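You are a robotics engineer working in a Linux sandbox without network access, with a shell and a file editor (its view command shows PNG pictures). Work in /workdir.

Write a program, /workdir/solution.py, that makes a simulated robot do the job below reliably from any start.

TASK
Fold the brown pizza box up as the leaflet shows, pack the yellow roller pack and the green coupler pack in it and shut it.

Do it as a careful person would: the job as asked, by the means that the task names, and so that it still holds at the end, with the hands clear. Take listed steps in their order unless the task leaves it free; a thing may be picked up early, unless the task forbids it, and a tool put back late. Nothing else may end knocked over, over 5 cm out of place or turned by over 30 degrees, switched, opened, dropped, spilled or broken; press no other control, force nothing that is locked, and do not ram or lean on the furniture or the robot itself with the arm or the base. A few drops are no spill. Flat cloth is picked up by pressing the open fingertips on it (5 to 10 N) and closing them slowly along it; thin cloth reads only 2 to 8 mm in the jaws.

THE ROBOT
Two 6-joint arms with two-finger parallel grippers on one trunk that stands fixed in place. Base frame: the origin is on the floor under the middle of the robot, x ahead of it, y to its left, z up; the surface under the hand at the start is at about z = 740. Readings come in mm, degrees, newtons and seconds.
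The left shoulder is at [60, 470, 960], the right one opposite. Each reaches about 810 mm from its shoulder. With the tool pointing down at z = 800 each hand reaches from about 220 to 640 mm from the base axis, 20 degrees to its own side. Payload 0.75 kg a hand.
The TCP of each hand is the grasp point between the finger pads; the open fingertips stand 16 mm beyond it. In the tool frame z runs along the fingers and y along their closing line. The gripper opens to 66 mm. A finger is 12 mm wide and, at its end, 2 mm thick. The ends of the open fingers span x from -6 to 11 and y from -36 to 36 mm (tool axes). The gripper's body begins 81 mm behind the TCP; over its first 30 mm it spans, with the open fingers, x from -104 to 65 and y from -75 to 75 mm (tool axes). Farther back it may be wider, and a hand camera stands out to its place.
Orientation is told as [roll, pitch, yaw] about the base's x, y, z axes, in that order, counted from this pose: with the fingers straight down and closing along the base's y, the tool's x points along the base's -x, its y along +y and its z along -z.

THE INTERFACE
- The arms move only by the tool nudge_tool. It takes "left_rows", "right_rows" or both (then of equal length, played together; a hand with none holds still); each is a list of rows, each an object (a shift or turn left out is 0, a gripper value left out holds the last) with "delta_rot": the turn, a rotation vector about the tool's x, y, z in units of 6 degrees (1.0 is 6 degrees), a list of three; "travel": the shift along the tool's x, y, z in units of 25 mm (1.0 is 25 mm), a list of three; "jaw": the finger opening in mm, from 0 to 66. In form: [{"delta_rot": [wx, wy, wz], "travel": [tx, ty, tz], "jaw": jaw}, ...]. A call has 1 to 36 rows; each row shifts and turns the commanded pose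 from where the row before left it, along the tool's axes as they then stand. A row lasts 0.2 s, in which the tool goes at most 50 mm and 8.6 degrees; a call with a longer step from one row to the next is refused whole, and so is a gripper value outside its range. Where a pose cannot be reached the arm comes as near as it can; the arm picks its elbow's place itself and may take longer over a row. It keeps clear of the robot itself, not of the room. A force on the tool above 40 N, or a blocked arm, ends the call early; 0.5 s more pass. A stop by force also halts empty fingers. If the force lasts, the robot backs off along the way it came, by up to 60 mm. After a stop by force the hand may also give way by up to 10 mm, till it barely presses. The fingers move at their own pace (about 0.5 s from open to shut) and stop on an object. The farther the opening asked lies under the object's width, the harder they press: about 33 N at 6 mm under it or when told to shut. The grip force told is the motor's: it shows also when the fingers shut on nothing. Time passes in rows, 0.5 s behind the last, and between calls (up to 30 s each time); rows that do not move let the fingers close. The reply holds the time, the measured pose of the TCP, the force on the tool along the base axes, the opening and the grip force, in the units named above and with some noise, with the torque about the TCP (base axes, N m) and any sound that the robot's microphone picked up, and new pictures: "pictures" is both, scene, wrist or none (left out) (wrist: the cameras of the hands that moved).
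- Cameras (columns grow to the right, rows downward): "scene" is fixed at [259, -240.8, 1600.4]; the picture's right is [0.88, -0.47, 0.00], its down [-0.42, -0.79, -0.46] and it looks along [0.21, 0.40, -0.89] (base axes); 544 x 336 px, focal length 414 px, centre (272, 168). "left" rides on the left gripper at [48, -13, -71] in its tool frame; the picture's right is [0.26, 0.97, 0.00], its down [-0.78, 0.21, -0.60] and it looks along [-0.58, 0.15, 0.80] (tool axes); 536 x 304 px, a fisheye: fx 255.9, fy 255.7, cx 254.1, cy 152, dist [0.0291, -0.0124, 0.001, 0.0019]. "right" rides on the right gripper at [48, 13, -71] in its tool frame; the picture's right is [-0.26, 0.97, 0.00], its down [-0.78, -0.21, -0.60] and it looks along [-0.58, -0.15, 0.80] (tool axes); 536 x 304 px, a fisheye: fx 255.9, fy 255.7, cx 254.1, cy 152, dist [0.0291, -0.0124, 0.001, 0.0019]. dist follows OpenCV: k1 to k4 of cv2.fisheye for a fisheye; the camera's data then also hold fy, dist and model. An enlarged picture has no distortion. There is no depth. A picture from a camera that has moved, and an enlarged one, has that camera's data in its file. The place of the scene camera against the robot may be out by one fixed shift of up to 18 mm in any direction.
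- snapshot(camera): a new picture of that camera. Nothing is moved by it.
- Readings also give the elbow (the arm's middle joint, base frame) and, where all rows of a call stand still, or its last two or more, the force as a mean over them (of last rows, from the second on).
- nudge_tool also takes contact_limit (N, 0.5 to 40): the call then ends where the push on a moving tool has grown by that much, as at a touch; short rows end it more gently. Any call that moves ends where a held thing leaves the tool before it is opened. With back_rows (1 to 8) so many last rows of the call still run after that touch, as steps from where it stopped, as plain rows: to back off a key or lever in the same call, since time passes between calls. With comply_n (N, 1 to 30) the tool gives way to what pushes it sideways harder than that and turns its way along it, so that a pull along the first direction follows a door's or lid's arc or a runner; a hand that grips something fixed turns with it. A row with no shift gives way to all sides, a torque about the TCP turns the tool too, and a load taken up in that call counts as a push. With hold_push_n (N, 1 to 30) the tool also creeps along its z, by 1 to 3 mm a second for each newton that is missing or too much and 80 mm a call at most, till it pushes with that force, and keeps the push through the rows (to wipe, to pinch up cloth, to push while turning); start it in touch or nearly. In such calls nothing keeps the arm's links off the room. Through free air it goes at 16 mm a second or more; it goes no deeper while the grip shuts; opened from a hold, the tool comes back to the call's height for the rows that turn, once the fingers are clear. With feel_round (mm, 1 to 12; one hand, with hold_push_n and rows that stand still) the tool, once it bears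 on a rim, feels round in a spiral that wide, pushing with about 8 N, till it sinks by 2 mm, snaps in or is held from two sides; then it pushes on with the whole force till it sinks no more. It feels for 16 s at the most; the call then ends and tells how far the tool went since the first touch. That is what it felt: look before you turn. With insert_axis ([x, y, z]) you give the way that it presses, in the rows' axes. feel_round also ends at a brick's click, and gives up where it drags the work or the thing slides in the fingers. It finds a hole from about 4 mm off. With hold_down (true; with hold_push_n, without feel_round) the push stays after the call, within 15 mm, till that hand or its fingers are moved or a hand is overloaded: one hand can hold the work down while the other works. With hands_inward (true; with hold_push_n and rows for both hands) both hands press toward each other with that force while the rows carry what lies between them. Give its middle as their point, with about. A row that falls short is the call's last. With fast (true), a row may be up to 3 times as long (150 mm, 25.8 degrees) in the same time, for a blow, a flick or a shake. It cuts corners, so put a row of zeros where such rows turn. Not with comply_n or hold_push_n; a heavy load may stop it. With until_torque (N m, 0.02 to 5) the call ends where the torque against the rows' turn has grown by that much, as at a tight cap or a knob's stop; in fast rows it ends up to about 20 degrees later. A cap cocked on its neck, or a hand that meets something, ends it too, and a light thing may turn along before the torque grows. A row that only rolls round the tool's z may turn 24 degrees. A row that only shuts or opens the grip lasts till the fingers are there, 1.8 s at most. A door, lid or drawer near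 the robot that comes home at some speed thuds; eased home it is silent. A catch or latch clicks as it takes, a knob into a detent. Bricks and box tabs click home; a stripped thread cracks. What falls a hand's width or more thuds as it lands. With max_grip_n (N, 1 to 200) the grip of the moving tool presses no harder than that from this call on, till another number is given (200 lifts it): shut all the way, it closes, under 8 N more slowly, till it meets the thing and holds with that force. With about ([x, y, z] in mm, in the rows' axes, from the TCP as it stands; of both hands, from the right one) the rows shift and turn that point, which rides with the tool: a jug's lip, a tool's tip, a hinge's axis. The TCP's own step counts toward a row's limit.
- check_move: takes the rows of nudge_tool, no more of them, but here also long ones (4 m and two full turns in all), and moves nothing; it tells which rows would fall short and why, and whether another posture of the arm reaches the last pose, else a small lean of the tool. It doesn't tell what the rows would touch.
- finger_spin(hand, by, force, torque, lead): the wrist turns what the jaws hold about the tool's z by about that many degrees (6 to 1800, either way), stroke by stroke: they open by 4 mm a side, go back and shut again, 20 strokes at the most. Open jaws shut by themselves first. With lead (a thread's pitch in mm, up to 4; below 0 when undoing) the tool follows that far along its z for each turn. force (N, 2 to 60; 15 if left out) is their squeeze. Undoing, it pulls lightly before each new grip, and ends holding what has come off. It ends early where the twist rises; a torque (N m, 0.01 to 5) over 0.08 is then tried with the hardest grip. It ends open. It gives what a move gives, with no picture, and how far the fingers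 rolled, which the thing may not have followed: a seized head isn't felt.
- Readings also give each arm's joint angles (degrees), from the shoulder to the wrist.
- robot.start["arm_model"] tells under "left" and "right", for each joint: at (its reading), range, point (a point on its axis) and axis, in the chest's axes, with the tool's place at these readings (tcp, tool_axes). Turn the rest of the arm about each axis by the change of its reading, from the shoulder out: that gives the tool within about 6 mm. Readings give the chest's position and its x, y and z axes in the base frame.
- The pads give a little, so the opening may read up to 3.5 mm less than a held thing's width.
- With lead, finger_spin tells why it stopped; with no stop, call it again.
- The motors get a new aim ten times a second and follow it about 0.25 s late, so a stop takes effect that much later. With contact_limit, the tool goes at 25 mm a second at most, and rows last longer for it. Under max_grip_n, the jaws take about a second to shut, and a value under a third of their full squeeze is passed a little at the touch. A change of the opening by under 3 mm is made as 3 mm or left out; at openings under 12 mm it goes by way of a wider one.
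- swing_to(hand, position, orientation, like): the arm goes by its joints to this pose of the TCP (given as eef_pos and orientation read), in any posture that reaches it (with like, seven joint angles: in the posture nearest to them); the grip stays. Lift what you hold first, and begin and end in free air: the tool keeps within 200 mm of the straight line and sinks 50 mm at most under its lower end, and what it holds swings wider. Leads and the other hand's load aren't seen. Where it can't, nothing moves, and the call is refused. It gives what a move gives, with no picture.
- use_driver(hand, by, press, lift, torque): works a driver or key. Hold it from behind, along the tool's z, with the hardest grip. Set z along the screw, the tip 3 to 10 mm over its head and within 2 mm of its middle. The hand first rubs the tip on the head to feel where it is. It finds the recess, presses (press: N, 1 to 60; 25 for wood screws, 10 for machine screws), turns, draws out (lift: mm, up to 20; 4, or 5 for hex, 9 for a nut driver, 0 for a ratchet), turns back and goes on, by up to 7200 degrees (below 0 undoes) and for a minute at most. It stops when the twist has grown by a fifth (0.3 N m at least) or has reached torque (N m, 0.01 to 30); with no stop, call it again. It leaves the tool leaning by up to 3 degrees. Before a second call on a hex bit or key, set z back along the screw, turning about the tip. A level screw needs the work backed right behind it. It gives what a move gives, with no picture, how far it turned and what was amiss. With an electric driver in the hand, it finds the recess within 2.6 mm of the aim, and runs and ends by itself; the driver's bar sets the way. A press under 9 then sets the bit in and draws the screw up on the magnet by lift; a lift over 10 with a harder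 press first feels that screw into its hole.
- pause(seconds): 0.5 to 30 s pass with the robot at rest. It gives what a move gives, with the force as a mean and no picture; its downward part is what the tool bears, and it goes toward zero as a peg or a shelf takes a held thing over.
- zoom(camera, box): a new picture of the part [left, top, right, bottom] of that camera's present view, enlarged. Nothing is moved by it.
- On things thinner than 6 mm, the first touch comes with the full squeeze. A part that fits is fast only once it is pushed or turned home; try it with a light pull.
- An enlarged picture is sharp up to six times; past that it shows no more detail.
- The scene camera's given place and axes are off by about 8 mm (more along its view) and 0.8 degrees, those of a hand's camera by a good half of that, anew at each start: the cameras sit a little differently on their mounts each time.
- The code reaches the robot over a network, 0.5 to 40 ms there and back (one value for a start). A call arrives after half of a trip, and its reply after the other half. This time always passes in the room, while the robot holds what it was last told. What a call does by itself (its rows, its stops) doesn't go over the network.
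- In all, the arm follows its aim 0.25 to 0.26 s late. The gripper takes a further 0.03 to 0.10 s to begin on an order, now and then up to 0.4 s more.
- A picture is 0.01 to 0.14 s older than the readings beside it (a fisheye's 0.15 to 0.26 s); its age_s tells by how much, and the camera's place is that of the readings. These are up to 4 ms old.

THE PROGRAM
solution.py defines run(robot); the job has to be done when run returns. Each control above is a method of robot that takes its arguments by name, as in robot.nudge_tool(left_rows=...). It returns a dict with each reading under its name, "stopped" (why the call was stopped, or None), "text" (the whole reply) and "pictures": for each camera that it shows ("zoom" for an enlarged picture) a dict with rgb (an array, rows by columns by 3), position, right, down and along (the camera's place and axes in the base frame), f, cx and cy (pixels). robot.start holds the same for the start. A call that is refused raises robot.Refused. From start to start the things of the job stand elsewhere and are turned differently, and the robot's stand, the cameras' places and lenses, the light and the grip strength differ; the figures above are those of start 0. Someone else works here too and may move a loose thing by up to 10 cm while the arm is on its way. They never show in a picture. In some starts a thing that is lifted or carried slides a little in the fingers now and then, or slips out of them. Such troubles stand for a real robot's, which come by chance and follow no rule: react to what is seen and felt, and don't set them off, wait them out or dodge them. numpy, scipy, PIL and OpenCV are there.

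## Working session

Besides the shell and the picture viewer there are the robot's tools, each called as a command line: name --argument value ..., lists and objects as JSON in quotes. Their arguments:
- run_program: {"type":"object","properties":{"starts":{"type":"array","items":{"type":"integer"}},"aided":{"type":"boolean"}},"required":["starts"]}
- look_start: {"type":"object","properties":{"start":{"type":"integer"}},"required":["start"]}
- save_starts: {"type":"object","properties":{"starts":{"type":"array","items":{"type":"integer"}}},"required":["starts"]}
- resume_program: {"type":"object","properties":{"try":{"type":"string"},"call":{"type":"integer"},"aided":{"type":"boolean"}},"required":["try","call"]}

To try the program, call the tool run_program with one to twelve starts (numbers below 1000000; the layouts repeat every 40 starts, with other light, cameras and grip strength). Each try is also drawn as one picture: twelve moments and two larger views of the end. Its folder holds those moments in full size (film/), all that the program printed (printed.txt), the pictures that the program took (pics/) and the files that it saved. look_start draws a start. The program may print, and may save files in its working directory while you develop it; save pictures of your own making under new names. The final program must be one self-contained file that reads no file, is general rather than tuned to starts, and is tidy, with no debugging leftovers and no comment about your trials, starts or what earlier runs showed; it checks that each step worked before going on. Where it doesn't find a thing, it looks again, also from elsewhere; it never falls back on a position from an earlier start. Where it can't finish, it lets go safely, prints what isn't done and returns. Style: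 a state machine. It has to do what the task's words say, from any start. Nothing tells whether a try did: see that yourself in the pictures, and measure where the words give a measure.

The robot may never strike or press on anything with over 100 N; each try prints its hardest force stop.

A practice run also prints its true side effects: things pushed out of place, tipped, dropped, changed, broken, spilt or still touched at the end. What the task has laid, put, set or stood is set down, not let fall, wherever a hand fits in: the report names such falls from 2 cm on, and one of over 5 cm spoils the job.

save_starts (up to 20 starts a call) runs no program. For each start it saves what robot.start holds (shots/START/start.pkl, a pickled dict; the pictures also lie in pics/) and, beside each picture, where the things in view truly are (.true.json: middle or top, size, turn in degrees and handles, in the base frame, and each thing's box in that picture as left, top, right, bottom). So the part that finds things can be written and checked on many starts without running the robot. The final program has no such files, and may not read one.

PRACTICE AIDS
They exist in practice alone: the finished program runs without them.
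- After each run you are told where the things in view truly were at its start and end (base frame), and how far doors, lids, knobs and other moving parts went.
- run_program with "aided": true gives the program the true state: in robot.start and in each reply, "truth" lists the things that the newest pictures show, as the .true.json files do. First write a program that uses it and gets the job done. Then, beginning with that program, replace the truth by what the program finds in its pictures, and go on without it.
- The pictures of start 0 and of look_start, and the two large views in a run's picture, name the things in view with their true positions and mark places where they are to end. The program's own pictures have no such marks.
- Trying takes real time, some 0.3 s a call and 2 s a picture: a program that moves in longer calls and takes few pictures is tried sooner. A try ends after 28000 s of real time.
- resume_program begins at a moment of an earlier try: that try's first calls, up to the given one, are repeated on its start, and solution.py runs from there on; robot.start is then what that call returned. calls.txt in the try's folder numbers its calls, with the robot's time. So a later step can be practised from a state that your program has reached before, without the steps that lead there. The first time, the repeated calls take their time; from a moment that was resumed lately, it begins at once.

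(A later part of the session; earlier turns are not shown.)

run_program --starts '[1,33,22,12,0,5,29,21,26,35,18,39]' --aided true

```text
start 1: the program ran to its end; ended at 1429 s after 851 calls; force stops 0; side effects: none; picture: runs/093_start1/film.png
truly, at the start (base frame, mm): brown pizza box middle [364.0, 103.0, 741.0], turned 28.0 degrees; yellow roller pack middle [415.0, -206.0, 757.0], turned 90.0 degrees; brown pizza box inside top [363.0, 104.0, 743.0], turned 28.0 degrees; green coupler pack middle [305.0, -206.0, 757.0], turned 90.0 degrees; brown pizza box back wall middle [313.0, 198.0, 741.0], turned to -0.0 degrees (shut 90.0, open 0.0); brown pizza box right back ear middle [418.0, 253.0, 741.0], turned to 0.0 degrees (shut 90.0, open 0.0); brown pizza box right side middle [468.0, 158.0, 741.0], turned to -0.0 degrees (shut 90.0, open 0.0); brown pizza box lid middle [265.0, 289.0, 741.0], turned to -0.0 degrees (shut 90.0, open 0.0); brown pizza box right lid wing middle [358.0, 343.0, 741.0], turned to 0.0 degrees (shut 90.0, open 0.0); brown pizza box left back ear middle [209.0, 142.0, 741.0], turned to 0.0 degrees (shut 90.0, open 0.0); brown pizza box front wall middle [415.0, 7.0, 741.0], turned to -0.0 degrees (shut 90.0, open 0.0); brown pizza box left side middle [259.0, 47.0, 741.0], turned to 0.0 degrees (shut 90.0, open 0.0); brown pizza box right front ear middle [518.0, 63.0, 741.0], turned to -0.0 degrees (shut 90.0, open 0.0); brown pizza box wall top middle [429.0, -19.0, 741.0], turned to -0.0 degrees (shut 90.0, open 0.0); small plywood board middle [360.0, -206.0, 744.0], turned 90.0 degrees; brown pizza box left lid wing middle [168.0, 242.0, 741.0], turned to 0.0 degrees (shut 90.0, open 0.0)
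truly, at the end (base frame, mm): small plywood board middle [359.0, -206.0, 744.0], turned 90.0 degrees; brown pizza box wall top middle [318.0, -71.0, 795.0], turned to 89.6 degrees (shut 90.0, open 0.0); brown pizza box front wall middle [318.0, -74.0, 768.0], turned to 89.5 degrees (shut 90.0, open 0.0); brown pizza box lid flap middle [318.0, -62.0, 766.0], turned to 85.1 degrees (shut 90.0, open 0.0); cross coupler middle [545.0, -385.0, 753.0], turned -45.0 degrees; brown pizza box lid middle [317.0, 15.0, 791.0], turned to 94.7 degrees (shut 90.0, open 0.0); brown pizza box right side middle [408.0, 9.0, 768.0], turned to 90.2 degrees (shut 90.0, open 0.0); teal gear motor middle [545.0, -486.0, 758.0], turned -90.0 degrees; brown pizza box right lid wing middle [404.0, 13.0, 771.0], turned to 88.8 degrees (shut 90.0, open 0.0); nylon spacer middle [640.0, -380.0, 758.0], turned -90.0 degrees; nylon spacer middle [640.0, -410.0, 758.0], turned -90.0 degrees; brown pizza box left lid wing middle [231.0, 11.0, 771.0], turned to 93.3 degrees (shut 90.0, open 0.0); brown pizza box left side middle [225.0, 7.0, 768.0], turned to 89.7 degrees (shut 90.0, open 0.0); brass thumb nut middle [640.0, -440.0, 754.0], turned -90.0 degrees; pin rack middle [640.0, -425.0, 747.0], turned -90.0 degrees; roller post middle [715.0, -358.0, 760.0], turned -90.0 degrees
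truly, parts that move: brown pizza box back wall turns from 90 (shut) to 0 (open) degrees: -0 at the start, -2.4 to 90.5 on the way, 87.8 at the end; brown pizza box right back ear turns from 90 (shut) to 0 (open) degrees: 0 at the start, -73.1 to 155.1 on the way, 89.5 at the end; brown pizza box right side turns from 90 (shut) to 0 (open) degrees: -0 at the start, -0 to 159.5 on the way, 90.2 at the end; brown pizza box lid turns from 90 (shut) to 0 (open) degrees: -0 at the start, -0.4 to 94.7 on the way, 94.7 at the end; brown pizza box right lid wing turns from 90 (shut) to 0 (open) degrees: 0 at the start, 0 to 152.3 on the way, 88.8 at the end; brown pizza box left back ear turns from 90 (shut) to 0 (open) degrees: 0 at the start, -45.1 to 159.5 on the way, 89.5 at the end; brown pizza box front wall turns from 90 (shut) to 0 (open) degrees: -0 at the start, -0 to 90.6 on the way, 89.5 at the end; brown pizza box left side turns from 90 (shut) to 0 (open) degrees: 0 at the start, 0 to 151.2 on the way, 89.7 at the end
The box is folded, packed and shut.

start 33: the program ran to its end; ended at 1504 s after 876 calls; force stops 0; side effects: none; picture: runs/093_start33/film.png
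truly, at the start (base frame, mm): brown pizza box middle [460.0, 126.0, 741.0], turned 3.0 degrees; yellow roller pack middle [367.0, -291.0, 757.0], turned 5.0 degrees; brown pizza box inside top [459.0, 127.0, 743.0], turned 3.0 degrees; green coupler pack middle [357.0, -182.0, 757.0], turned 5.0 degrees; cross coupler middle [595.0, -385.0, 753.0], turned -45.0 degrees; small plywood board middle [362.0, -236.0, 744.0], turned 5.0 degrees; teal gear motor middle [595.0, -486.0, 758.0], turned -90.0 degrees; nylon spacer middle [690.0, -380.0, 758.0], turned -90.0 degrees; nylon spacer middle [690.0, -410.0, 758.0], turned -90.0 degrees; brass thumb nut middle [690.0, -440.0, 754.0], turned -90.0 degrees; pin rack middle [690.0, -425.0, 747.0], turned -90.0 degrees; brown pizza box left side middle [342.0, 120.0, 741.0], turned to 0.0 degrees (shut 90.0, open 0.0); brass thumb nut middle [690.0, -470.0, 754.0], turned -90.0 degrees; brown pizza box left front ear middle [347.0, 13.0, 741.0], turned to -0.0 degrees (shut 90.0, open 0.0); brown pizza box inner wall middle [467.0, -42.0, 741.0], turned to -0.0 degrees (shut 90.0, open 0.0); roller post middle [765.0, -358.0, 760.0], turned -90.0 degrees
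truly, at the end (base frame, mm): small plywood board middle [362.0, -236.0, 744.0], turned 5.0 degrees; brown pizza box wall top middle [369.0, -56.0, 795.0], turned to 80.8 degrees (shut 90.0, open 0.0); brown pizza box front wall middle [369.0, -59.0, 768.0], turned to 89.5 degrees (shut 90.0, open 0.0); brown pizza box lid flap middle [369.0, -48.0, 767.0], turned to 85.7 degrees (shut 90.0, open 0.0); cross coupler middle [595.0, -385.0, 753.0], turned -45.0 degrees; brown pizza box lid middle [369.0, 30.0, 792.0], turned to 94.1 degrees (shut 90.0, open 0.0); brown pizza box left side middle [278.0, 23.0, 768.0], turned to 89.6 degrees (shut 90.0, open 0.0); brown pizza box left lid wing middle [283.0, 28.0, 771.0], turned to 91.6 degrees (shut 90.0, open 0.0); brown pizza box right side middle [461.0, 22.0, 768.0], turned to 89.9 degrees (shut 90.0, open 0.0); brown pizza box right lid wing middle [456.0, 26.0, 771.0], turned to 91.6 degrees (shut 90.0, open 0.0); teal gear motor middle [595.0, -486.0, 758.0], turned -90.0 degrees; nylon spacer middle [690.0, -380.0, 758.0], turned -90.0 degrees; nylon spacer middle [690.0, -410.0, 758.0], turned -90.0 degrees; brass thumb nut middle [690.0, -440.0, 754.0], turned -90.0 degrees; pin rack middle [690.0, -425.0, 747.0], turned -90.0 degrees
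truly, parts that move: brown pizza box left side turns from 90 (shut) to 0 (open) degrees: 0 at the start, 0 to 148.4 on the way, 89.6 at the end; brown pizza box left front ear turns from 90 (shut) to 0 (open) degrees: -0 at the start, -33.8 to 148.2 on the way, 89.6 at the end; brown pizza box inner wall turns from 90 (shut) to 0 (open) degrees: -0 at the start, -0.1 to 108.7 on the way, 98.3 at the end; brown pizza box lid flap turns from 90 (shut) to 0 (open) degrees: 0 at the start, -0.7 to 114.7 on the way, 85.7 at the end; brown pizza box left lid wing turns from 90 (shut) to 0 (open) degrees: 0 at the start, 0 to 157.1 on the way, 91.6 at the end; brown pizza box wall top turns from 90 (shut) to 0 (open) degrees: -0 at the start, -0 to 97.3 on the way, 80.8 at the end; brown pizza box front wall turns from 90 (shut) to 0 (open) degrees: -0 at the start, -0.1 to 90.6 on the way, 89.5 at the end; brown pizza box lid turns from 90 (shut) to 0 (open) degrees: 0 at the start, -0.1 to 94.1 on the way, 94.1 at the end
The box is folded, packed and shut.

start 22: the program ran to its end; ended at 1777 s after 1064 calls; force stops 0; side effects: none; picture: runs/093_start22/film.png
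truly, at the start (base frame, mm): brown pizza box middle [437.0, 95.0, 742.0], turned -1.0 degrees; yellow roller pack middle [302.0, -224.0, 757.0], turned -89.0 degrees; brown pizza box inside top [437.0, 97.0, 743.0], turned -1.0 degrees; green coupler pack middle [412.0, -221.0, 757.0], turned -89.0 degrees; small plywood board middle [357.0, -222.0, 744.0], turned -89.0 degrees; brown pizza box inner wall middle [433.0, -73.0, 742.0], turned to 0.0 degrees (shut 90.0, open 0.0); brown pizza box wall top middle [434.0, -43.0, 742.0], turned to 0.0 degrees (shut 90.0, open 0.0); brown pizza box front wall middle [434.0, -13.0, 742.0], turned to -0.0 degrees (shut 90.0, open 0.0); brown pizza box left front ear middle [316.0, -10.0, 742.0], turned to 0.0 degrees (shut 90.0, open 0.0); brown pizza box left side middle [319.0, 97.0, 742.0], turned to 0.0 degrees (shut 90.0, open 0.0); brown pizza box right front ear middle [552.0, -15.0, 742.0], turned to -0.0 degrees (shut 90.0, open 0.0); brown pizza box left back ear middle [321.0, 205.0, 742.0], turned to -0.0 degrees (shut 90.0, open 0.0); cross coupler middle [545.0, -385.0, 753.0], turned -45.0 degrees; brown pizza box back wall middle [439.0, 203.0, 742.0], turned to 0.1 degrees (shut 90.0, open 0.0); box leaflet middle [709.0, -28.0, 873.0], turned -96.0 degrees; brown pizza box left lid wing middle [334.0, 312.0, 742.0], turned to -0.0 degrees (shut 90.0, open 0.0)
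truly, at the end (base frame, mm): brown pizza box middle [369.0, 27.0, 741.0], turned 0.0 degrees; yellow roller pack middle [336.0, 36.0, 751.0], turned -91.0 degrees; brown pizza box inside top [369.0, 29.0, 743.0], turned 0.0 degrees; green coupler pack middle [399.0, 35.0, 751.0], turned -90.0 degrees; small plywood board middle [358.0, -222.0, 744.0], turned -89.0 degrees; brown pizza box wall top middle [369.0, -51.0, 795.0], turned to 81.4 degrees (shut 90.0, open 0.0); brown pizza box front wall middle [369.0, -54.0, 768.0], turned to 89.5 degrees (shut 90.0, open 0.0); brown pizza box inner wall middle [369.0, -47.0, 769.0], turned to 97.8 degrees (shut 90.0, open 0.0); cross coupler middle [545.0, -385.0, 753.0], turned -45.0 degrees; brown pizza box lid flap middle [369.0, -43.0, 766.0], turned to 85.1 degrees (shut 90.0, open 0.0); brown pizza box back wall middle [369.0, 110.0, 768.0], turned to 87.8 degrees (shut 90.0, open 0.0); brown pizza box right back ear middle [431.0, 106.0, 768.0], turned to 89.5 degrees (shut 90.0, open 0.0); teal gear motor middle [545.0, -486.0, 758.0], turned -90.0 degrees; brown pizza box left back ear middle [307.0, 106.0, 768.0], turned to 89.5 degrees (shut 90.0, open 0.0); brown pizza box lid middle [369.0, 34.0, 791.0], turned to 94.7 degrees (shut 90.0, open 0.0); nylon spacer middle [640.0, -380.0, 758.0], turned -90.0 degrees
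truly, parts that move: brown pizza box inner wall turns from 90 (shut) to 0 (open) degrees: 0 at the start, 0 to 109.6 on the way, 97.8 at the end; brown pizza box wall top turns from 90 (shut) to 0 (open) degrees: 0 at the start, 0 to 97.7 on the way, 81.4 at the end; brown pizza box front wall turns from 90 (shut) to 0 (open) degrees: -0 at the start, -0 to 90.5 on the way, 89.5 at the end; brown pizza box left front ear turns from 90 (shut) to 0 (open) degrees: 0 at the start, -60.8 to 148.1 on the way, 89.6 at the end; brown pizza box left side turns from 90 (shut) to 0 (open) degrees: 0 at the start, 0 to 155.7 on the way, 90.6 at the end; brown pizza box right front ear turns from 90 (shut) to 0 (open) degrees: -0 at the start, -73.2 to 147.3 on the way, 89.6 at the end; brown pizza box left back ear turns from 90 (shut) to 0 (open) degrees: -0 at the start, -60.8 to 159.6 on the way, 89.5 at the end; brown pizza box back wall turns from 90 (shut) to 0 (open) degrees: 0.1 at the start, -0.3 to 90.5 on the way, 87.8 at the end
While packing the packs: the jaws missed the yellow roller pack
The box is folded, packed and shut.

start 12: the program ran to its end; ended at 1701 s after 961 calls; force stops 0; side effects: none; picture: runs/093_start12/film.png
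truly, at the start (base frame, mm): brown pizza box middle [462.0, -4.0, 741.0], turned -2.0 degrees; yellow roller pack middle [428.0, -255.0, 757.0], turned -96.0 degrees; brown pizza box inside top [462.0, -2.0, 743.0], turned -2.0 degrees; green coupler pack middle [538.0, -267.0, 757.0], turned -96.0 degrees; brown pizza box left back ear middle [348.0, 108.0, 741.0], turned to 0.0 degrees (shut 90.0, open 0.0); brown pizza box left side middle [344.0, 0.0, 741.0], turned to 0.0 degrees (shut 90.0, open 0.0); brown pizza box left lid wing middle [362.0, 214.0, 741.0], turned to 0.0 degrees (shut 90.0, open 0.0); brown pizza box back wall middle [466.0, 105.0, 741.0], turned to -0.0 degrees (shut 90.0, open 0.0); brown pizza box lid middle [469.0, 207.0, 741.0], turned to 0.0 degrees (shut 90.0, open 0.0); brown pizza box left front ear middle [341.0, -107.0, 741.0], turned to -0.0 degrees (shut 90.0, open 0.0); brown pizza box front wall middle [459.0, -112.0, 741.0], turned to -0.0 degrees (shut 90.0, open 0.0); small plywood board middle [483.0, -261.0, 744.0], turned -96.0 degrees; brown pizza box right back ear middle [584.0, 100.0, 741.0], turned to 0.0 degrees (shut 90.0, open 0.0); brown pizza box lid flap middle [473.0, 306.0, 741.0], turned to 0.0 degrees (shut 90.0, open 0.0); brown pizza box inner wall middle [457.0, -171.0, 741.0], turned to -0.0 degrees (shut 90.0, open 0.0); brown pizza box right side middle [581.0, -8.0, 741.0], turned to 0.0 degrees (shut 90.0, open 0.0)
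truly, at the end (base frame, mm): brown pizza box middle [371.0, 143.0, 741.0], turned -2.0 degrees; yellow roller pack middle [428.0, -255.0, 757.0], turned -96.0 degrees; brown pizza box inside top [372.0, 144.0, 743.0], turned -2.0 degrees; green coupler pack middle [538.0, -267.0, 757.0], turned -96.0 degrees; small plywood board middle [483.0, -261.0, 744.0], turned -96.0 degrees; brown pizza box lid flap middle [382.0, 452.0, 753.0], turned to 1.1 degrees (shut 90.0, open 0.0); brown pizza box left lid wing middle [295.0, 359.0, 767.0], turned to 99.1 degrees (shut 90.0, open 0.0); brown pizza box lid middle [379.0, 354.0, 746.0], turned to 3.5 degrees (shut 90.0, open 0.0); brown pizza box right lid wing middle [465.0, 353.0, 767.0], turned to 92.7 degrees (shut 90.0, open 0.0); brown pizza box wall top middle [369.0, 64.0, 795.0], turned to 86.7 degrees (shut 90.0, open 0.0); brown pizza box front wall middle [369.0, 61.0, 768.0], turned to 89.5 degrees (shut 90.0, open 0.0); brown pizza box left front ear middle [307.0, 66.0, 768.0], turned to 89.6 degrees (shut 90.0, open 0.0); cross coupler middle [595.0, -485.0, 753.0], turned -45.0 degrees; brown pizza box inner wall middle [369.0, 68.0, 769.0], turned to 92.5 degrees (shut 90.0, open 0.0); brown pizza box left back ear middle [312.0, 222.0, 768.0], turned to 91.5 degrees (shut 90.0, open 0.0); brown pizza box right front ear middle [431.0, 62.0, 768.0], turned to 89.6 degrees (shut 90.0, open 0.0)
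truly, parts that move: brown pizza box left back ear turns from 90 (shut) to 0 (open) degrees: 0 at the start, -68.8 to 158.9 on the way, 91.5 at the end; brown pizza box left side turns from 90 (shut) to 0 (open) degrees: 0 at the start, 0 to 158 on the way, 89.9 at the end; brown pizza box left lid wing turns from 90 (shut) to 0 (open) degrees: 0 at the start, 0 to 165 on the way, 99.1 at the end; brown pizza box back wall turns from 90 (shut) to 0 (open) degrees: -0 at the start, -4.4 to 90.5 on the way, 0 at the end; brown pizza box lid turns from 90 (shut) to 0 (open) degrees: 0 at the start, 0 to 34.4 on the way, 3.5 at the end; brown pizza box left front ear turns from 90 (shut) to 0 (open) degrees: -0 at the start, -68.9 to 145.4 on the way, 89.6 at the end; brown pizza box front wall turns from 90 (shut) to 0 (open) degrees: -0 at the start, -0.1 to 90.6 on the way, 89.5 at the end; brown pizza box right back ear turns from 90 (shut) to 0 (open) degrees: 0 at the start, -40.5 to 159.5 on the way, 92.1 at the end
Not done: folding the lid's wings and flap, packing the packs, shutting the lid

start 0: the program ran to its end; ended at 1588 s after 958 calls; force stops 0; side effects: spares board was pushed out of place; picture: runs/093_start0/film.png
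truly, at the start (base frame, mm): brown pizza box middle [465.0, 232.0, 741.0], turned 10.0 degrees; yellow roller pack middle [537.0, -91.0, 757.0], turned 76.0 degrees; brown pizza box inside top [465.0, 234.0, 743.0], turned 10.0 degrees; green coupler pack middle [431.0, -65.0, 757.0], turned 76.0 degrees; brown pizza box left side middle [349.0, 212.0, 741.0], turned to 0.0 degrees (shut 90.0, open 0.0); brown pizza box back wall middle [446.0, 339.0, 741.0], turned to -0.0 degrees (shut 90.0, open 0.0); brown pizza box left back ear middle [330.0, 318.0, 741.0], turned to 0.0 degrees (shut 90.0, open 0.0); brown pizza box front wall middle [484.0, 126.0, 741.0], turned to -0.0 degrees (shut 90.0, open 0.0); brown pizza box left front ear middle [368.0, 106.0, 741.0], turned to -0.0 degrees (shut 90.0, open 0.0); small plywood board middle [484.0, -78.0, 744.0], turned 76.0 degrees; brown pizza box right side middle [581.0, 253.0, 741.0], turned to 0.0 degrees (shut 90.0, open 0.0); brown pizza box wall top middle [489.0, 96.0, 741.0], turned to -0.0 degrees (shut 90.0, open 0.0); brown pizza box right back ear middle [562.0, 359.0, 741.0], turned to 0.0 degrees (shut 90.0, open 0.0); brown pizza box lid middle [428.0, 440.0, 741.0], turned to 0.0 degrees (shut 90.0, open 0.0); brown pizza box inner wall middle [494.0, 67.0, 741.0], turned to -0.0 degrees (shut 90.0, open 0.0); brown pizza box left lid wing middle [321.0, 425.0, 741.0], turned to 0.0 degrees (shut 90.0, open 0.0)
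truly, at the end (base frame, mm): brown pizza box middle [404.0, 113.0, 741.0], turned 0.0 degrees; cross coupler middle [595.0, -285.0, 753.0], turned -45.0 degrees; teal gear motor middle [595.0, -386.0, 758.0], turned -90.0 degrees; small plywood board middle [535.0, -93.0, 744.0], turned 69.0 degrees; brown pizza box wall top middle [404.0, 34.0, 795.0], turned to 89.4 degrees (shut 90.0, open 0.0); brown pizza box front wall middle [404.0, 31.0, 768.0], turned to 89.5 degrees (shut 90.0, open 0.0); brown pizza box lid flap middle [404.0, 42.0, 766.0], turned to 85.1 degrees (shut 90.0, open 0.0); nylon spacer middle [690.0, -280.0, 758.0], turned -90.0 degrees; nylon spacer middle [690.0, -310.0, 758.0], turned -90.0 degrees; brass thumb nut middle [690.0, -340.0, 754.0], turned -90.0 degrees; pin rack middle [690.0, -325.0, 747.0], turned -90.0 degrees; brass thumb nut middle [690.0, -370.0, 754.0], turned -90.0 degrees
truly, parts that move: brown pizza box left side turns from 90 (shut) to 0 (open) degrees: 0 at the start, 0 to 155.9 on the way, 90.1 at the end; brown pizza box back wall turns from 90 (shut) to 0 (open) degrees: -0 at the start, -1 to 90.5 on the way, 87.8 at the end; brown pizza box left back ear turns from 90 (shut) to 0 (open) degrees: 0 at the start, -61.9 to 159.6 on the way, 89.5 at the end; brown pizza box front wall turns from 90 (shut) to 0 (open) degrees: -0 at the start, -1.8 to 90.6 on the way, 89.5 at the end; brown pizza box left front ear turns from 90 (shut) to 0 (open) degrees: -0 at the start, -62 to 147.6 on the way, 89.6 at the end; brown pizza box right side turns from 90 (shut) to 0 (open) degrees: 0 at the start, 0 to 159.8 on the way, 90 at the end; brown pizza box wall top turns from 90 (shut) to 0 (open) degrees: -0 at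 the start, -0.8 to 97.5 on the way, 89.4 at the end; brown pizza box right back ear turns from 90 (shut) to 0 (open) degrees: 0 at the start, -74.1 to 154 on the way, 89.5 at the end
The box is folded, packed and shut.

start 5: the program ran to its end; ended at 1677 s after 1010 calls; force stops 0; side effects: none; picture: runs/093_start5/film.png
truly, at the start (base frame, mm): brown pizza box middle [459.0, 211.0, 741.0], turned -2.0 degrees; yellow roller pack middle [334.0, -112.0, 757.0], turned -86.0 degrees; brown pizza box inside top [459.0, 213.0, 743.0], turned -2.0 degrees; green coupler pack middle [444.0, -105.0, 757.0], turned -86.0 degrees; small plywood board middle [389.0, -109.0, 744.0], turned -86.0 degrees; brown pizza box inner wall middle [454.0, 44.0, 741.0], turned to -0.0 degrees (shut 90.0, open 0.0); brown pizza box left front ear middle [338.0, 107.0, 741.0], turned to -0.0 degrees (shut 90.0, open 0.0); brown pizza box left side middle [341.0, 214.0, 741.0], turned to 0.0 degrees (shut 90.0, open 0.0); brown pizza box wall top middle [455.0, 73.0, 741.0], turned to -0.0 degrees (shut 90.0, open 0.0); brown pizza box left back ear middle [344.0, 322.0, 741.0], turned to 0.0 degrees (shut 90.0, open 0.0); brown pizza box front wall middle [456.0, 103.0, 741.0], turned to -0.0 degrees (shut 90.0, open 0.0); brown pizza box back wall middle [462.0, 319.0, 741.0], turned to -0.0 degrees (shut 90.0, open 0.0); brown pizza box left lid wing middle [357.0, 429.0, 741.0], turned to 0.0 degrees (shut 90.0, open 0.0); brown pizza box right front ear middle [574.0, 100.0, 741.0], turned to -0.0 degrees (shut 90.0, open 0.0); brown pizza box lid middle [465.0, 422.0, 741.0], turned to 0.0 degrees (shut 90.0, open 0.0); brown pizza box right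 side middle [577.0, 208.0, 741.0], turned to 0.0 degrees (shut 90.0, open 0.0)
truly, at the end (base frame, mm): brown pizza box middle [389.0, 76.0, 741.0], turned 0.0 degrees; small plywood board middle [391.0, -111.0, 744.0], turned -87.0 degrees; brown pizza box wall top middle [389.0, -2.0, 795.0], turned to 81.9 degrees (shut 90.0, open 0.0); cross coupler middle [595.0, -285.0, 753.0], turned -45.0 degrees; brown pizza box front wall middle [388.0, -5.0, 768.0], turned to 89.5 degrees (shut 90.0, open 0.0); teal gear motor middle [595.0, -386.0, 758.0], turned -90.0 degrees; brown pizza box inner wall middle [389.0, 2.0, 769.0], turned to 97.3 degrees (shut 90.0, open 0.0); brown pizza box lid flap middle [389.0, 6.0, 766.0], turned to 85.1 degrees (shut 90.0, open 0.0); nylon spacer middle [690.0, -280.0, 758.0], turned -90.0 degrees; nylon spacer middle [690.0, -310.0, 758.0], turned -90.0 degrees; brown pizza box lid middle [389.0, 84.0, 791.0], turned to 94.7 degrees (shut 90.0, open 0.0); brass thumb nut middle [690.0, -340.0, 754.0], turned -90.0 degrees; pin rack middle [690.0, -325.0, 747.0], turned -90.0 degrees; brass thumb nut middle [690.0, -370.0, 754.0], turned -90.0 degrees; brown pizza box left side middle [297.0, 77.0, 768.0], turned to 90.0 degrees (shut 90.0, open 0.0); brown pizza box left lid wing middle [303.0, 81.0, 771.0], turned to 93.9 degrees (shut 90.0, open 0.0)
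truly, parts that move: brown pizza box inner wall turns from 90 (shut) to 0 (open) degrees: -0 at the start, -0.2 to 101 on the way, 97.3 at the end; brown pizza box left front ear turns from 90 (shut) to 0 (open) degrees: -0 at the start, -67.5 to 147.3 on the way, 89.6 at the end; brown pizza box left side turns from 90 (shut) to 0 (open) degrees: 0 at the start, 0 to 157.7 on the way, 90 at the end; brown pizza box wall top turns from 90 (shut) to 0 (open) degrees: -0 at the start, -0 to 97.3 on the way, 81.9 at the end; brown pizza box left back ear turns from 90 (shut) to 0 (open) degrees: 0 at the start, -67.5 to 159.2 on the way, 89.5 at the end; brown pizza box front wall turns from 90 (shut) to 0 (open) degrees: -0 at the start, -0.1 to 90.6 on the way, 89.5 at the end; brown pizza box back wall turns from 90 (shut) to 0 (open) degrees: -0 at the start, -1.1 to 90.5 on the way, 87.8 at the end; brown pizza box left lid wing turns from 90 (shut) to 0 (open) degrees: 0 at the start, 0 to 162 on the way, 93.9 at the end
The box is folded, packed and shut.

start 29: the program ran to its end; ended at 2168 s after 1358 calls; force stops 0; side effects: none; picture: runs/093_start29/film.png
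truly, at the start (base frame, mm): brown pizza box middle [358.0, 205.0, 742.0], turned -13.0 degrees; yellow roller pack middle [314.0, -142.0, 757.0], turned -113.0 degrees; brown pizza box inside top [358.0, 207.0, 743.0], turned -13.0 degrees; green coupler pack middle [415.0, -185.0, 757.0], turned -113.0 degrees; small plywood board middle [364.0, -164.0, 744.0], turned -113.0 degrees; brown pizza box right back ear middle [497.0, 283.0, 742.0], turned to -0.0 degrees (shut 90.0, open 0.0); brown pizza box back wall middle [382.0, 310.0, 742.0], turned to 0.1 degrees (shut 90.0, open 0.0); brown pizza box right lid wing middle [510.0, 390.0, 742.0], turned to 0.0 degrees (shut 90.0, open 0.0); brown pizza box lid middle [405.0, 411.0, 742.0], turned to 0.0 degrees (shut 90.0, open 0.0); brown pizza box inner wall middle [320.0, 42.0, 742.0], turned to 0.0 degrees (shut 90.0, open 0.0); brown pizza box right side middle [473.0, 179.0, 742.0], turned to -0.0 degrees (shut 90.0, open 0.0); brown pizza box wall top middle [327.0, 70.0, 742.0], turned to 0.0 degrees (shut 90.0, open 0.0); brown pizza box front wall middle [333.0, 99.0, 742.0], turned to -0.0 degrees (shut 90.0, open 0.0); purple cloth middle [602.0, 462.0, 756.0], its own corners [[618.0, 584.0, 741.0], [665.0, 459.0, 741.0], [532.0, 389.0, 740.0], [514.0, 417.0, 740.0]], 26% lying open; brown pizza box right front ear middle [449.0, 74.0, 742.0], turned to -0.0 degrees (shut 90.0, open 0.0); brown pizza box left back ear middle [266.0, 336.0, 742.0], turned to -0.0 degrees (shut 90.0, open 0.0)
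truly, at the end (base frame, mm): brown pizza box middle [376.0, 38.0, 741.0], turned -1.0 degrees; cross coupler middle [495.0, -335.0, 753.0], turned -45.0 degrees; small plywood board middle [364.0, -164.0, 744.0], turned -113.0 degrees; teal gear motor middle [495.0, -436.0, 758.0], turned -90.0 degrees; nylon spacer middle [590.0, -330.0, 758.0], turned -90.0 degrees; nylon spacer middle [590.0, -360.0, 758.0], turned -90.0 degrees; brass thumb nut middle [590.0, -390.0, 754.0], turned -90.0 degrees; pin rack middle [590.0, -375.0, 747.0], turned -90.0 degrees; brown pizza box wall top middle [375.0, -40.0, 795.0], turned to 81.2 degrees (shut 90.0, open 0.0); brass thumb nut middle [590.0, -420.0, 754.0], turned -90.0 degrees; brown pizza box front wall middle [375.0, -44.0, 768.0], turned to 89.5 degrees (shut 90.0, open 0.0); brown pizza box inner wall middle [375.0, -36.0, 769.0], turned to 97.9 degrees (shut 90.0, open 0.0); brown pizza box lid flap middle [375.0, -32.0, 766.0], turned to 85.1 degrees (shut 90.0, open 0.0); roller post middle [665.0, -308.0, 760.0], turned -90.0 degrees; roller post middle [665.0, -356.0, 760.0], turned -90.0 degrees; roller post middle [665.0, -404.0, 760.0], turned -90.0 degrees
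truly, parts that move: brown pizza box right back ear turns from 90 (shut) to 0 (open) degrees: -0 at the start, -70.8 to 156.9 on the way, 89.5 at the end; brown pizza box back wall turns from 90 (shut) to 0 (open) degrees: 0.1 at the start, -0.6 to 90.5 on the way, 87.8 at the end; brown pizza box right lid wing turns from 90 (shut) to 0 (open) degrees: 0 at the start, -0.9 to 157.2 on the way, 91.1 at the end; brown pizza box lid turns from 90 (shut) to 0 (open) degrees: 0 at the start, -0.3 to 94.7 on the way, 94.7 at the end; brown pizza box inner wall turns from 90 (shut) to 0 (open) degrees: 0 at the start, -0.1 to 99.9 on the way, 97.9 at the end; brown pizza box right side turns from 90 (shut) to 0 (open) degrees: -0 at the start, -0.1 to 158.8 on the way, 89.8 at the end; brown pizza box wall top turns from 90 (shut) to 0 (open) degrees: 0 at the start, -0.2 to 97.2 on the way, 81.2 at the end; brown pizza box front wall turns from 90 (shut) to 0 (open) degrees: -0 at the start, -0.1 to 90.6 on the way, 89.5 at the end
The box is folded, packed and shut.

start 21: the program ran to its end; ended at 1500 s after 868 calls; force stops 0; side effects: none; picture: runs/093_start21/film.png
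truly, at the start (base frame, mm): brown pizza box middle [371.0, 132.0, 741.0], turned 8.0 degrees; yellow roller pack middle [429.0, -164.0, 757.0], turned 92.0 degrees; brown pizza box inside top [371.0, 133.0, 743.0], turned 8.0 degrees; green coupler pack middle [319.0, -167.0, 757.0], turned 92.0 degrees; small plywood board middle [374.0, -165.0, 744.0], turned 92.0 degrees; brown pizza box left side middle [254.0, 116.0, 741.0], turned to 0.0 degrees (shut 90.0, open 0.0); brown pizza box back wall middle [356.0, 239.0, 741.0], turned to -0.0 degrees (shut 90.0, open 0.0); brown pizza box left back ear middle [240.0, 222.0, 741.0], turned to 0.0 degrees (shut 90.0, open 0.0); brown pizza box front wall middle [386.0, 24.0, 741.0], turned to -0.0 degrees (shut 90.0, open 0.0); brown pizza box left front ear middle [269.0, 9.0, 741.0], turned to -0.0 degrees (shut 90.0, open 0.0); brown pizza box wall top middle [390.0, -5.0, 741.0], turned to -0.0 degrees (shut 90.0, open 0.0); brown pizza box inner wall middle [394.0, -34.0, 741.0], turned to -0.0 degrees (shut 90.0, open 0.0); brown pizza box right side middle [488.0, 148.0, 741.0], turned to 0.0 degrees (shut 90.0, open 0.0); brown pizza box right back ear middle [473.0, 254.0, 741.0], turned to 0.0 degrees (shut 90.0, open 0.0); brown pizza box right front ear middle [503.0, 41.0, 741.0], turned to -0.0 degrees (shut 90.0, open 0.0); brown pizza box lid middle [342.0, 341.0, 741.0], turned to 0.0 degrees (shut 90.0, open 0.0)
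truly, at the end (base frame, mm): teal gear motor middle [545.0, -436.0, 758.0], turned -90.0 degrees; cross coupler middle [545.0, -335.0, 753.0], turned -45.0 degrees; small plywood board middle [373.0, -165.0, 744.0], turned 92.0 degrees
truly, parts that move: brown pizza box left side turns from 90 (shut) to 0 (open) degrees: 0 at the start, 0 to 150.2 on the way, 89.7 at the end; brown pizza box back wall turns from 90 (shut) to 0 (open) degrees: -0 at the start, -0.8 to 90.5 on the way, 87.8 at the end; brown pizza box left back ear turns from 90 (shut) to 0 (open) degrees: 0 at the start, -41.3 to 159.2 on the way, 89.8 at the end; brown pizza box front wall turns from 90 (shut) to 0 (open) degrees: -0 at the start, -0 to 90.6 on the way, 89.5 at the end; brown pizza box left front ear turns from 90 (shut) to 0 (open) degrees: -0 at the start, -41.3 to 147.4 on the way, 89.6 at the end; brown pizza box wall top turns from 90 (shut) to 0 (open) degrees: -0 at the start, -0 to 97.3 on the way, 80.9 at the end; brown pizza box inner wall turns from 90 (shut) to 0 (open) degrees: -0 at the start, -0 to 109.6 on the way, 98.3 at the end; brown pizza box right side turns from 90 (shut) to 0 (open) degrees: 0 at the start, 0 to 159.4 on the way, 89.9 at the end
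The box is folded, packed and shut.

start 26: the program ran to its end; ended at 1488 s after 895 calls; force stops 0; side effects: none; picture: runs/093_start26/film.png
truly, at the start (base frame, mm): brown pizza box middle [434.0, 105.0, 741.0], turned 7.0 degrees; yellow roller pack middle [459.0, -195.0, 757.0], turned 91.0 degrees; brown pizza box inside top [434.0, 107.0, 743.0], turned 7.0 degrees; green coupler pack middle [349.0, -197.0, 757.0], turned 91.0 degrees; small plywood board middle [404.0, -196.0, 744.0], turned 91.0 degrees; brown pizza box back wall middle [421.0, 212.0, 741.0], turned to -0.0 degrees (shut 90.0, open 0.0); brown pizza box left back ear middle [304.0, 197.0, 741.0], turned to 0.0 degrees (shut 90.0, open 0.0); brown pizza box left side middle [316.0, 91.0, 741.0], turned to 0.0 degrees (shut 90.0, open 0.0); brown pizza box inner wall middle [454.0, -61.0, 741.0], turned to -0.0 degrees (shut 90.0, open 0.0); brown pizza box lid middle [408.0, 315.0, 741.0], turned to 0.0 degrees (shut 90.0, open 0.0); brown pizza box left lid wing middle [301.0, 305.0, 741.0], turned to 0.0 degrees (shut 90.0, open 0.0); brown pizza box wall top middle [451.0, -32.0, 741.0], turned to -0.0 degrees (shut 90.0, open 0.0); brown pizza box left front ear middle [330.0, -16.0, 741.0], turned to -0.0 degrees (shut 90.0, open 0.0); brown pizza box right back ear middle [538.0, 226.0, 741.0], turned to 0.0 degrees (shut 90.0, open 0.0); brown pizza box front wall middle [447.0, -2.0, 741.0], turned to -0.0 degrees (shut 90.0, open 0.0); brown pizza box right side middle [551.0, 119.0, 741.0], turned to 0.0 degrees (shut 90.0, open 0.0)
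truly, at the end (base frame, mm): brown pizza box middle [396.0, 4.0, 741.0], turned 0.0 degrees; yellow roller pack middle [362.0, 13.0, 751.0], turned 90.0 degrees; brown pizza box inside top [396.0, 6.0, 743.0], turned 0.0 degrees; green coupler pack middle [426.0, 17.0, 751.0], turned 90.0 degrees; small plywood board middle [404.0, -197.0, 744.0], turned 91.0 degrees; brown pizza box wall top middle [396.0, -74.0, 795.0], turned to 85.9 degrees (shut 90.0, open 0.0); brown pizza box front wall middle [396.0, -78.0, 768.0], turned to 89.5 degrees (shut 90.0, open 0.0); brown pizza box inner wall middle [396.0, -71.0, 769.0], turned to 93.3 degrees (shut 90.0, open 0.0); brown pizza box lid flap middle [396.0, -66.0, 766.0], turned to 85.1 degrees (shut 90.0, open 0.0); brown pizza box lid middle [396.0, 11.0, 791.0], turned to 94.7 degrees (shut 90.0, open 0.0); cross coupler middle [595.0, -385.0, 753.0], turned -45.0 degrees; brown pizza box left side middle [304.0, 3.0, 768.0], turned to 89.7 degrees (shut 90.0, open 0.0); brown pizza box left lid wing middle [310.0, 8.0, 771.0], turned to 92.6 degrees (shut 90.0, open 0.0); brown pizza box right side middle [487.0, 5.0, 768.0], turned to 90.0 degrees (shut 90.0, open 0.0); brown pizza box right lid wing middle [482.0, 9.0, 771.0], turned to 92.0 degrees (shut 90.0, open 0.0); teal gear motor middle [595.0, -486.0, 758.0], turned -90.0 degrees
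truly, parts that move: brown pizza box back wall turns from 90 (shut) to 0 (open) degrees: -0 at the start, -1.3 to 90.5 on the way, 87.8 at the end; brown pizza box left back ear turns from 90 (shut) to 0 (open) degrees: 0 at the start, -38.8 to 160.3 on the way, 89.5 at the end; brown pizza box left side turns from 90 (shut) to 0 (open) degrees: 0 at the start, 0 to 149.5 on the way, 89.7 at the end; brown pizza box inner wall turns from 90 (shut) to 0 (open) degrees: -0 at the start, -0 to 109.4 on the way, 93.3 at the end; brown pizza box lid turns from 90 (shut) to 0 (open) degrees: 0 at the start, -0.3 to 94.7 on the way, 94.7 at the end; brown pizza box left lid wing turns from 90 (shut) to 0 (open) degrees: 0 at the start, 0 to 159.5 on the way, 92.6 at the end; brown pizza box wall top turns from 90 (shut) to 0 (open) degrees: -0 at the start, -0 to 97.3 on the way, 85.9 at the end; brown pizza box left front ear turns from 90 (shut) to 0 (open) degrees: -0 at the start, -38.8 to 147.3 on the way, 89.6 at the end
The box is folded, packed and shut.

start 35: the program ran to its end; ended at 1581 s after 932 calls; force stops 0; side effects: none; picture: runs/093_start35/film.png
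truly, at the start (base frame, mm): brown pizza box middle [379.0, 77.0, 741.0], turned 29.0 degrees; yellow roller pack middle [331.0, -234.0, 757.0], turned -172.0 degrees; brown pizza box inside top [378.0, 79.0, 743.0], turned 29.0 degrees; green coupler pack middle [345.0, -343.0, 757.0], turned -172.0 degrees; small plywood board middle [338.0, -288.0, 744.0], turned -172.0 degrees; brown pizza box left side middle [276.0, 20.0, 741.0], turned to 0.0 degrees (shut 90.0, open 0.0); brown pizza box front wall middle [432.0, -17.0, 741.0], turned to -0.0 degrees (shut 90.0, open 0.0); brown pizza box back wall middle [327.0, 172.0, 741.0], turned to -0.0 degrees (shut 90.0, open 0.0); brown pizza box left front ear middle [328.0, -74.0, 741.0], turned to -0.0 degrees (shut 90.0, open 0.0); brown pizza box wall top middle [446.0, -43.0, 741.0], turned to -0.0 degrees (shut 90.0, open 0.0); brown pizza box left back ear middle [224.0, 115.0, 741.0], turned to 0.0 degrees (shut 90.0, open 0.0); brown pizza box right side middle [483.0, 135.0, 741.0], turned to -0.0 degrees (shut 90.0, open 0.0); brown pizza box inner wall middle [460.0, -69.0, 741.0], turned to -0.0 degrees (shut 90.0, open 0.0); brown pizza box right front ear middle [535.0, 40.0, 741.0], turned to -0.0 degrees (shut 90.0, open 0.0); brown pizza box right back ear middle [431.0, 229.0, 741.0], turned to 0.0 degrees (shut 90.0, open 0.0); brown pizza box lid middle [277.0, 262.0, 741.0], turned to -0.0 degrees (shut 90.0, open 0.0)
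truly, at the end (base frame, mm): brown pizza box middle [322.0, 7.0, 741.0], turned 2.0 degrees; small plywood board middle [338.0, -288.0, 744.0], turned -172.0 degrees; cross coupler middle [545.0, -435.0, 753.0], turned -45.0 degrees; teal gear motor middle [545.0, -536.0, 758.0], turned -90.0 degrees; brown pizza box wall top middle [325.0, -71.0, 795.0], turned to 83.6 degrees (shut 90.0, open 0.0); brown pizza box front wall middle [325.0, -74.0, 768.0], turned to 89.5 degrees (shut 90.0, open 0.0); brown pizza box inner wall middle [325.0, -67.0, 769.0], turned to 95.5 degrees (shut 90.0, open 0.0); brown pizza box lid flap middle [324.0, -63.0, 766.0], turned to 85.1 degrees (shut 90.0, open 0.0); nylon spacer middle [640.0, -430.0, 758.0], turned -90.0 degrees
truly, parts that move: brown pizza box left side turns from 90 (shut) to 0 (open) degrees: 0 at the start, 0 to 149.4 on the way, 89.7 at the end; brown pizza box front wall turns from 90 (shut) to 0 (open) degrees: -0 at the start, -0 to 90.6 on the way, 89.5 at the end; brown pizza box back wall turns from 90 (shut) to 0 (open) degrees: -0 at the start, -0.6 to 90.5 on the way, 87.8 at the end; brown pizza box left front ear turns from 90 (shut) to 0 (open) degrees: -0 at the start, -38.1 to 147.4 on the way, 89.6 at the end; brown pizza box wall top turns from 90 (shut) to 0 (open) degrees: -0 at the start, -0 to 97.4 on the way, 83.6 at the end; brown pizza box left back ear turns from 90 (shut) to 0 (open) degrees: 0 at the start, -38.1 to 159.4 on the way, 89.7 at the end; brown pizza box right side turns from 90 (shut) to 0 (open) degrees: -0 at the start, -0 to 159.1 on the way, 90.1 at the end; brown pizza box inner wall turns from 90 (shut) to 0 (open) degrees: -0 at the start, -0 to 100.4 on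 the way, 95.5 at the end
The box is folded, packed and shut.

start 18: the program ran to its end; ended at 1491 s after 883 calls; force stops 0; side effects: none; picture: runs/093_start18/film.png
truly, at the start (base frame, mm): brown pizza box middle [297.0, 87.0, 741.0], turned -2.0 degrees; yellow roller pack middle [294.0, -245.0, 757.0], turned -94.0 degrees; brown pizza box inside top [297.0, 89.0, 743.0], turned -2.0 degrees; green coupler pack middle [404.0, -252.0, 757.0], turned -94.0 degrees; brown pizza box right side middle [415.0, 84.0, 741.0], turned to 0.0 degrees (shut 90.0, open 0.0); brown pizza box front wall middle [294.0, -21.0, 741.0], turned to -0.0 degrees (shut 90.0, open 0.0); brown pizza box right front ear middle [412.0, -24.0, 741.0], turned to -0.0 degrees (shut 90.0, open 0.0); brown pizza box wall top middle [293.0, -51.0, 741.0], turned to -0.0 degrees (shut 90.0, open 0.0); brown pizza box back wall middle [300.0, 195.0, 741.0], turned to -0.0 degrees (shut 90.0, open 0.0); brown pizza box inner wall middle [292.0, -80.0, 741.0], turned to -0.0 degrees (shut 90.0, open 0.0); brown pizza box right back ear middle [418.0, 191.0, 741.0], turned to 0.0 degrees (shut 90.0, open 0.0); small plywood board middle [349.0, -249.0, 744.0], turned -94.0 degrees; brown pizza box left side middle [179.0, 91.0, 741.0], turned to 0.0 degrees (shut 90.0, open 0.0); brown pizza box left front ear middle [176.0, -17.0, 741.0], turned to -0.0 degrees (shut 90.0, open 0.0); brown pizza box left back ear middle [182.0, 198.0, 741.0], turned to 0.0 degrees (shut 90.0, open 0.0); box leaflet middle [624.0, -91.0, 873.0], turned -86.0 degrees
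truly, at the end (base frame, mm): brown pizza box middle [317.0, 43.0, 741.0], turned 0.0 degrees; small plywood board middle [349.0, -249.0, 744.0], turned -94.0 degrees; cross coupler middle [495.0, -435.0, 753.0], turned -45.0 degrees; teal gear motor middle [495.0, -536.0, 758.0], turned -90.0 degrees; nylon spacer middle [590.0, -460.0, 758.0], turned -90.0 degrees; nylon spacer middle [590.0, -430.0, 758.0], turned -90.0 degrees; brass thumb nut middle [590.0, -490.0, 754.0], turned -90.0 degrees; brass thumb nut middle [590.0, -520.0, 754.0], turned -90.0 degrees; pin rack middle [590.0, -475.0, 747.0], turned -90.0 degrees
truly, parts that move: brown pizza box right side turns from 90 (shut) to 0 (open) degrees: 0 at the start, 0 to 159.4 on the way, 90 at the end; brown pizza box front wall turns from 90 (shut) to 0 (open) degrees: -0 at the start, -0 to 90.6 on the way, 89.5 at the end; brown pizza box right front ear turns from 90 (shut) to 0 (open) degrees: -0 at the start, -72.8 to 148.1 on the way, 89.6 at the end; brown pizza box wall top turns from 90 (shut) to 0 (open) degrees: -0 at the start, -0.1 to 97.3 on the way, 87.9 at the end; brown pizza box back wall turns from 90 (shut) to 0 (open) degrees: -0 at the start, -2.4 to 90.5 on the way, 87.8 at the end; brown pizza box inner wall turns from 90 (shut) to 0 (open) degrees: -0 at the start, -0 to 101.4 on the way, 91.4 at the end; brown pizza box right back ear turns from 90 (shut) to 0 (open) degrees: 0 at the start, -72.7 to 155 on the way, 89.5 at the end; brown pizza box left side turns from 90 (shut) to 0 (open) degrees: 0 at the start, 0 to 155.3 on the way, 90 at the end
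The box is folded, packed and shut.

start 39: the program ran to its end; ended at 1463 s after 885 calls; force stops 0; side effects: none; picture: runs/093_start39/film.png
truly, at the start (base frame, mm): brown pizza box middle [287.0, 74.0, 741.0], turned 24.0 degrees; yellow roller pack middle [307.0, -245.0, 757.0], turned -77.0 degrees; brown pizza box inside top [287.0, 76.0, 743.0], turned 24.0 degrees; green coupler pack middle [415.0, -221.0, 757.0], turned -77.0 degrees; small plywood board middle [361.0, -233.0, 744.0], turned -77.0 degrees; cross coupler middle [495.0, -435.0, 753.0], turned -45.0 degrees; nylon spacer middle [590.0, -430.0, 758.0], turned -90.0 degrees; nylon spacer middle [590.0, -460.0, 758.0], turned -90.0 degrees; brown pizza box back wall middle [244.0, 174.0, 741.0], turned to -0.0 degrees (shut 90.0, open 0.0); roller post middle [665.0, -408.0, 760.0], turned -90.0 degrees; pin rack middle [590.0, -475.0, 747.0], turned -90.0 degrees; brass thumb nut middle [590.0, -490.0, 754.0], turned -90.0 degrees; brown pizza box inner wall middle [355.0, -79.0, 741.0], turned to -0.0 degrees (shut 90.0, open 0.0); brown pizza box right side middle [396.0, 122.0, 741.0], turned to -0.0 degrees (shut 90.0, open 0.0); brown pizza box left side middle [179.0, 27.0, 741.0], turned to -0.0 degrees (shut 90.0, open 0.0); teal gear motor middle [495.0, -536.0, 758.0], turned -90.0 degrees
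truly, at the end (base frame, mm): small plywood board middle [361.0, -233.0, 744.0], turned -77.0 degrees; brown pizza box wall top middle [407.0, -39.0, 795.0], turned to 80.6 degrees (shut 90.0, open 0.0); brown pizza box front wall middle [407.0, -42.0, 768.0], turned to 89.5 degrees (shut 90.0, open 0.0); brown pizza box lid flap middle [407.0, -30.0, 766.0], turned to 85.1 degrees (shut 90.0, open 0.0); nylon spacer middle [590.0, -430.0, 758.0], turned -90.0 degrees; nylon spacer middle [590.0, -460.0, 758.0], turned -90.0 degrees; teal gear motor middle [495.0, -536.0, 758.0], turned -90.0 degrees; brown pizza box lid middle [408.0, 47.0, 791.0], turned to 94.7 degrees (shut 90.0, open 0.0); brown pizza box left side middle [317.0, 42.0, 768.0], turned to 89.7 degrees (shut 90.0, open 0.0); brown pizza box left lid wing middle [322.0, 46.0, 771.0], turned to 92.5 degrees (shut 90.0, open 0.0); pin rack middle [590.0, -475.0, 747.0], turned -90.0 degrees; brass thumb nut middle [590.0, -490.0, 754.0], turned -90.0 degrees; box leaflet middle [626.0, -20.0, 873.0], turned -84.0 degrees; roller post middle [665.0, -408.0, 760.0], turned -90.0 degrees; brown pizza box right side middle [500.0, 38.0, 768.0], turned to 89.8 degrees (shut 90.0, open 0.0); brown pizza box right lid wing middle [495.0, 43.0, 771.0], turned to 91.4 degrees (shut 90.0, open 0.0)
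truly, parts that move: brown pizza box back wall turns from 90 (shut) to 0 (open) degrees: -0 at the start, -1.4 to 90.5 on the way, 87.8 at the end; brown pizza box inner wall turns from 90 (shut) to 0 (open) degrees: -0 at the start, -0 to 109.9 on the way, 98.5 at the end; brown pizza box right side turns from 90 (shut) to 0 (open) degrees: -0 at the start, -0 to 159.1 on the way, 89.8 at the end; brown pizza box left side turns from 90 (shut) to 0 (open) degrees: -0 at the start, -0 to 150.8 on the way, 89.7 at the end; brown pizza box wall top turns from 90 (shut) to 0 (open) degrees: -0 at the start, -0 to 97.4 on the way, 80.6 at the end; brown pizza box left front ear turns from 90 (shut) to 0 (open) degrees: -0 at the start, -43.6 to 147.4 on the way, 89.6 at the end; brown pizza box front wall turns from 90 (shut) to 0 (open) degrees: -0 at the start, -0.1 to 90.6 on the way, 89.5 at the end; brown pizza box lid flap turns from 90 (shut) to 0 (open) degrees: 0 at the start, -3.3 to 114.5 on the way, 85.1 at the end
The box is folded, packed and shut.
```

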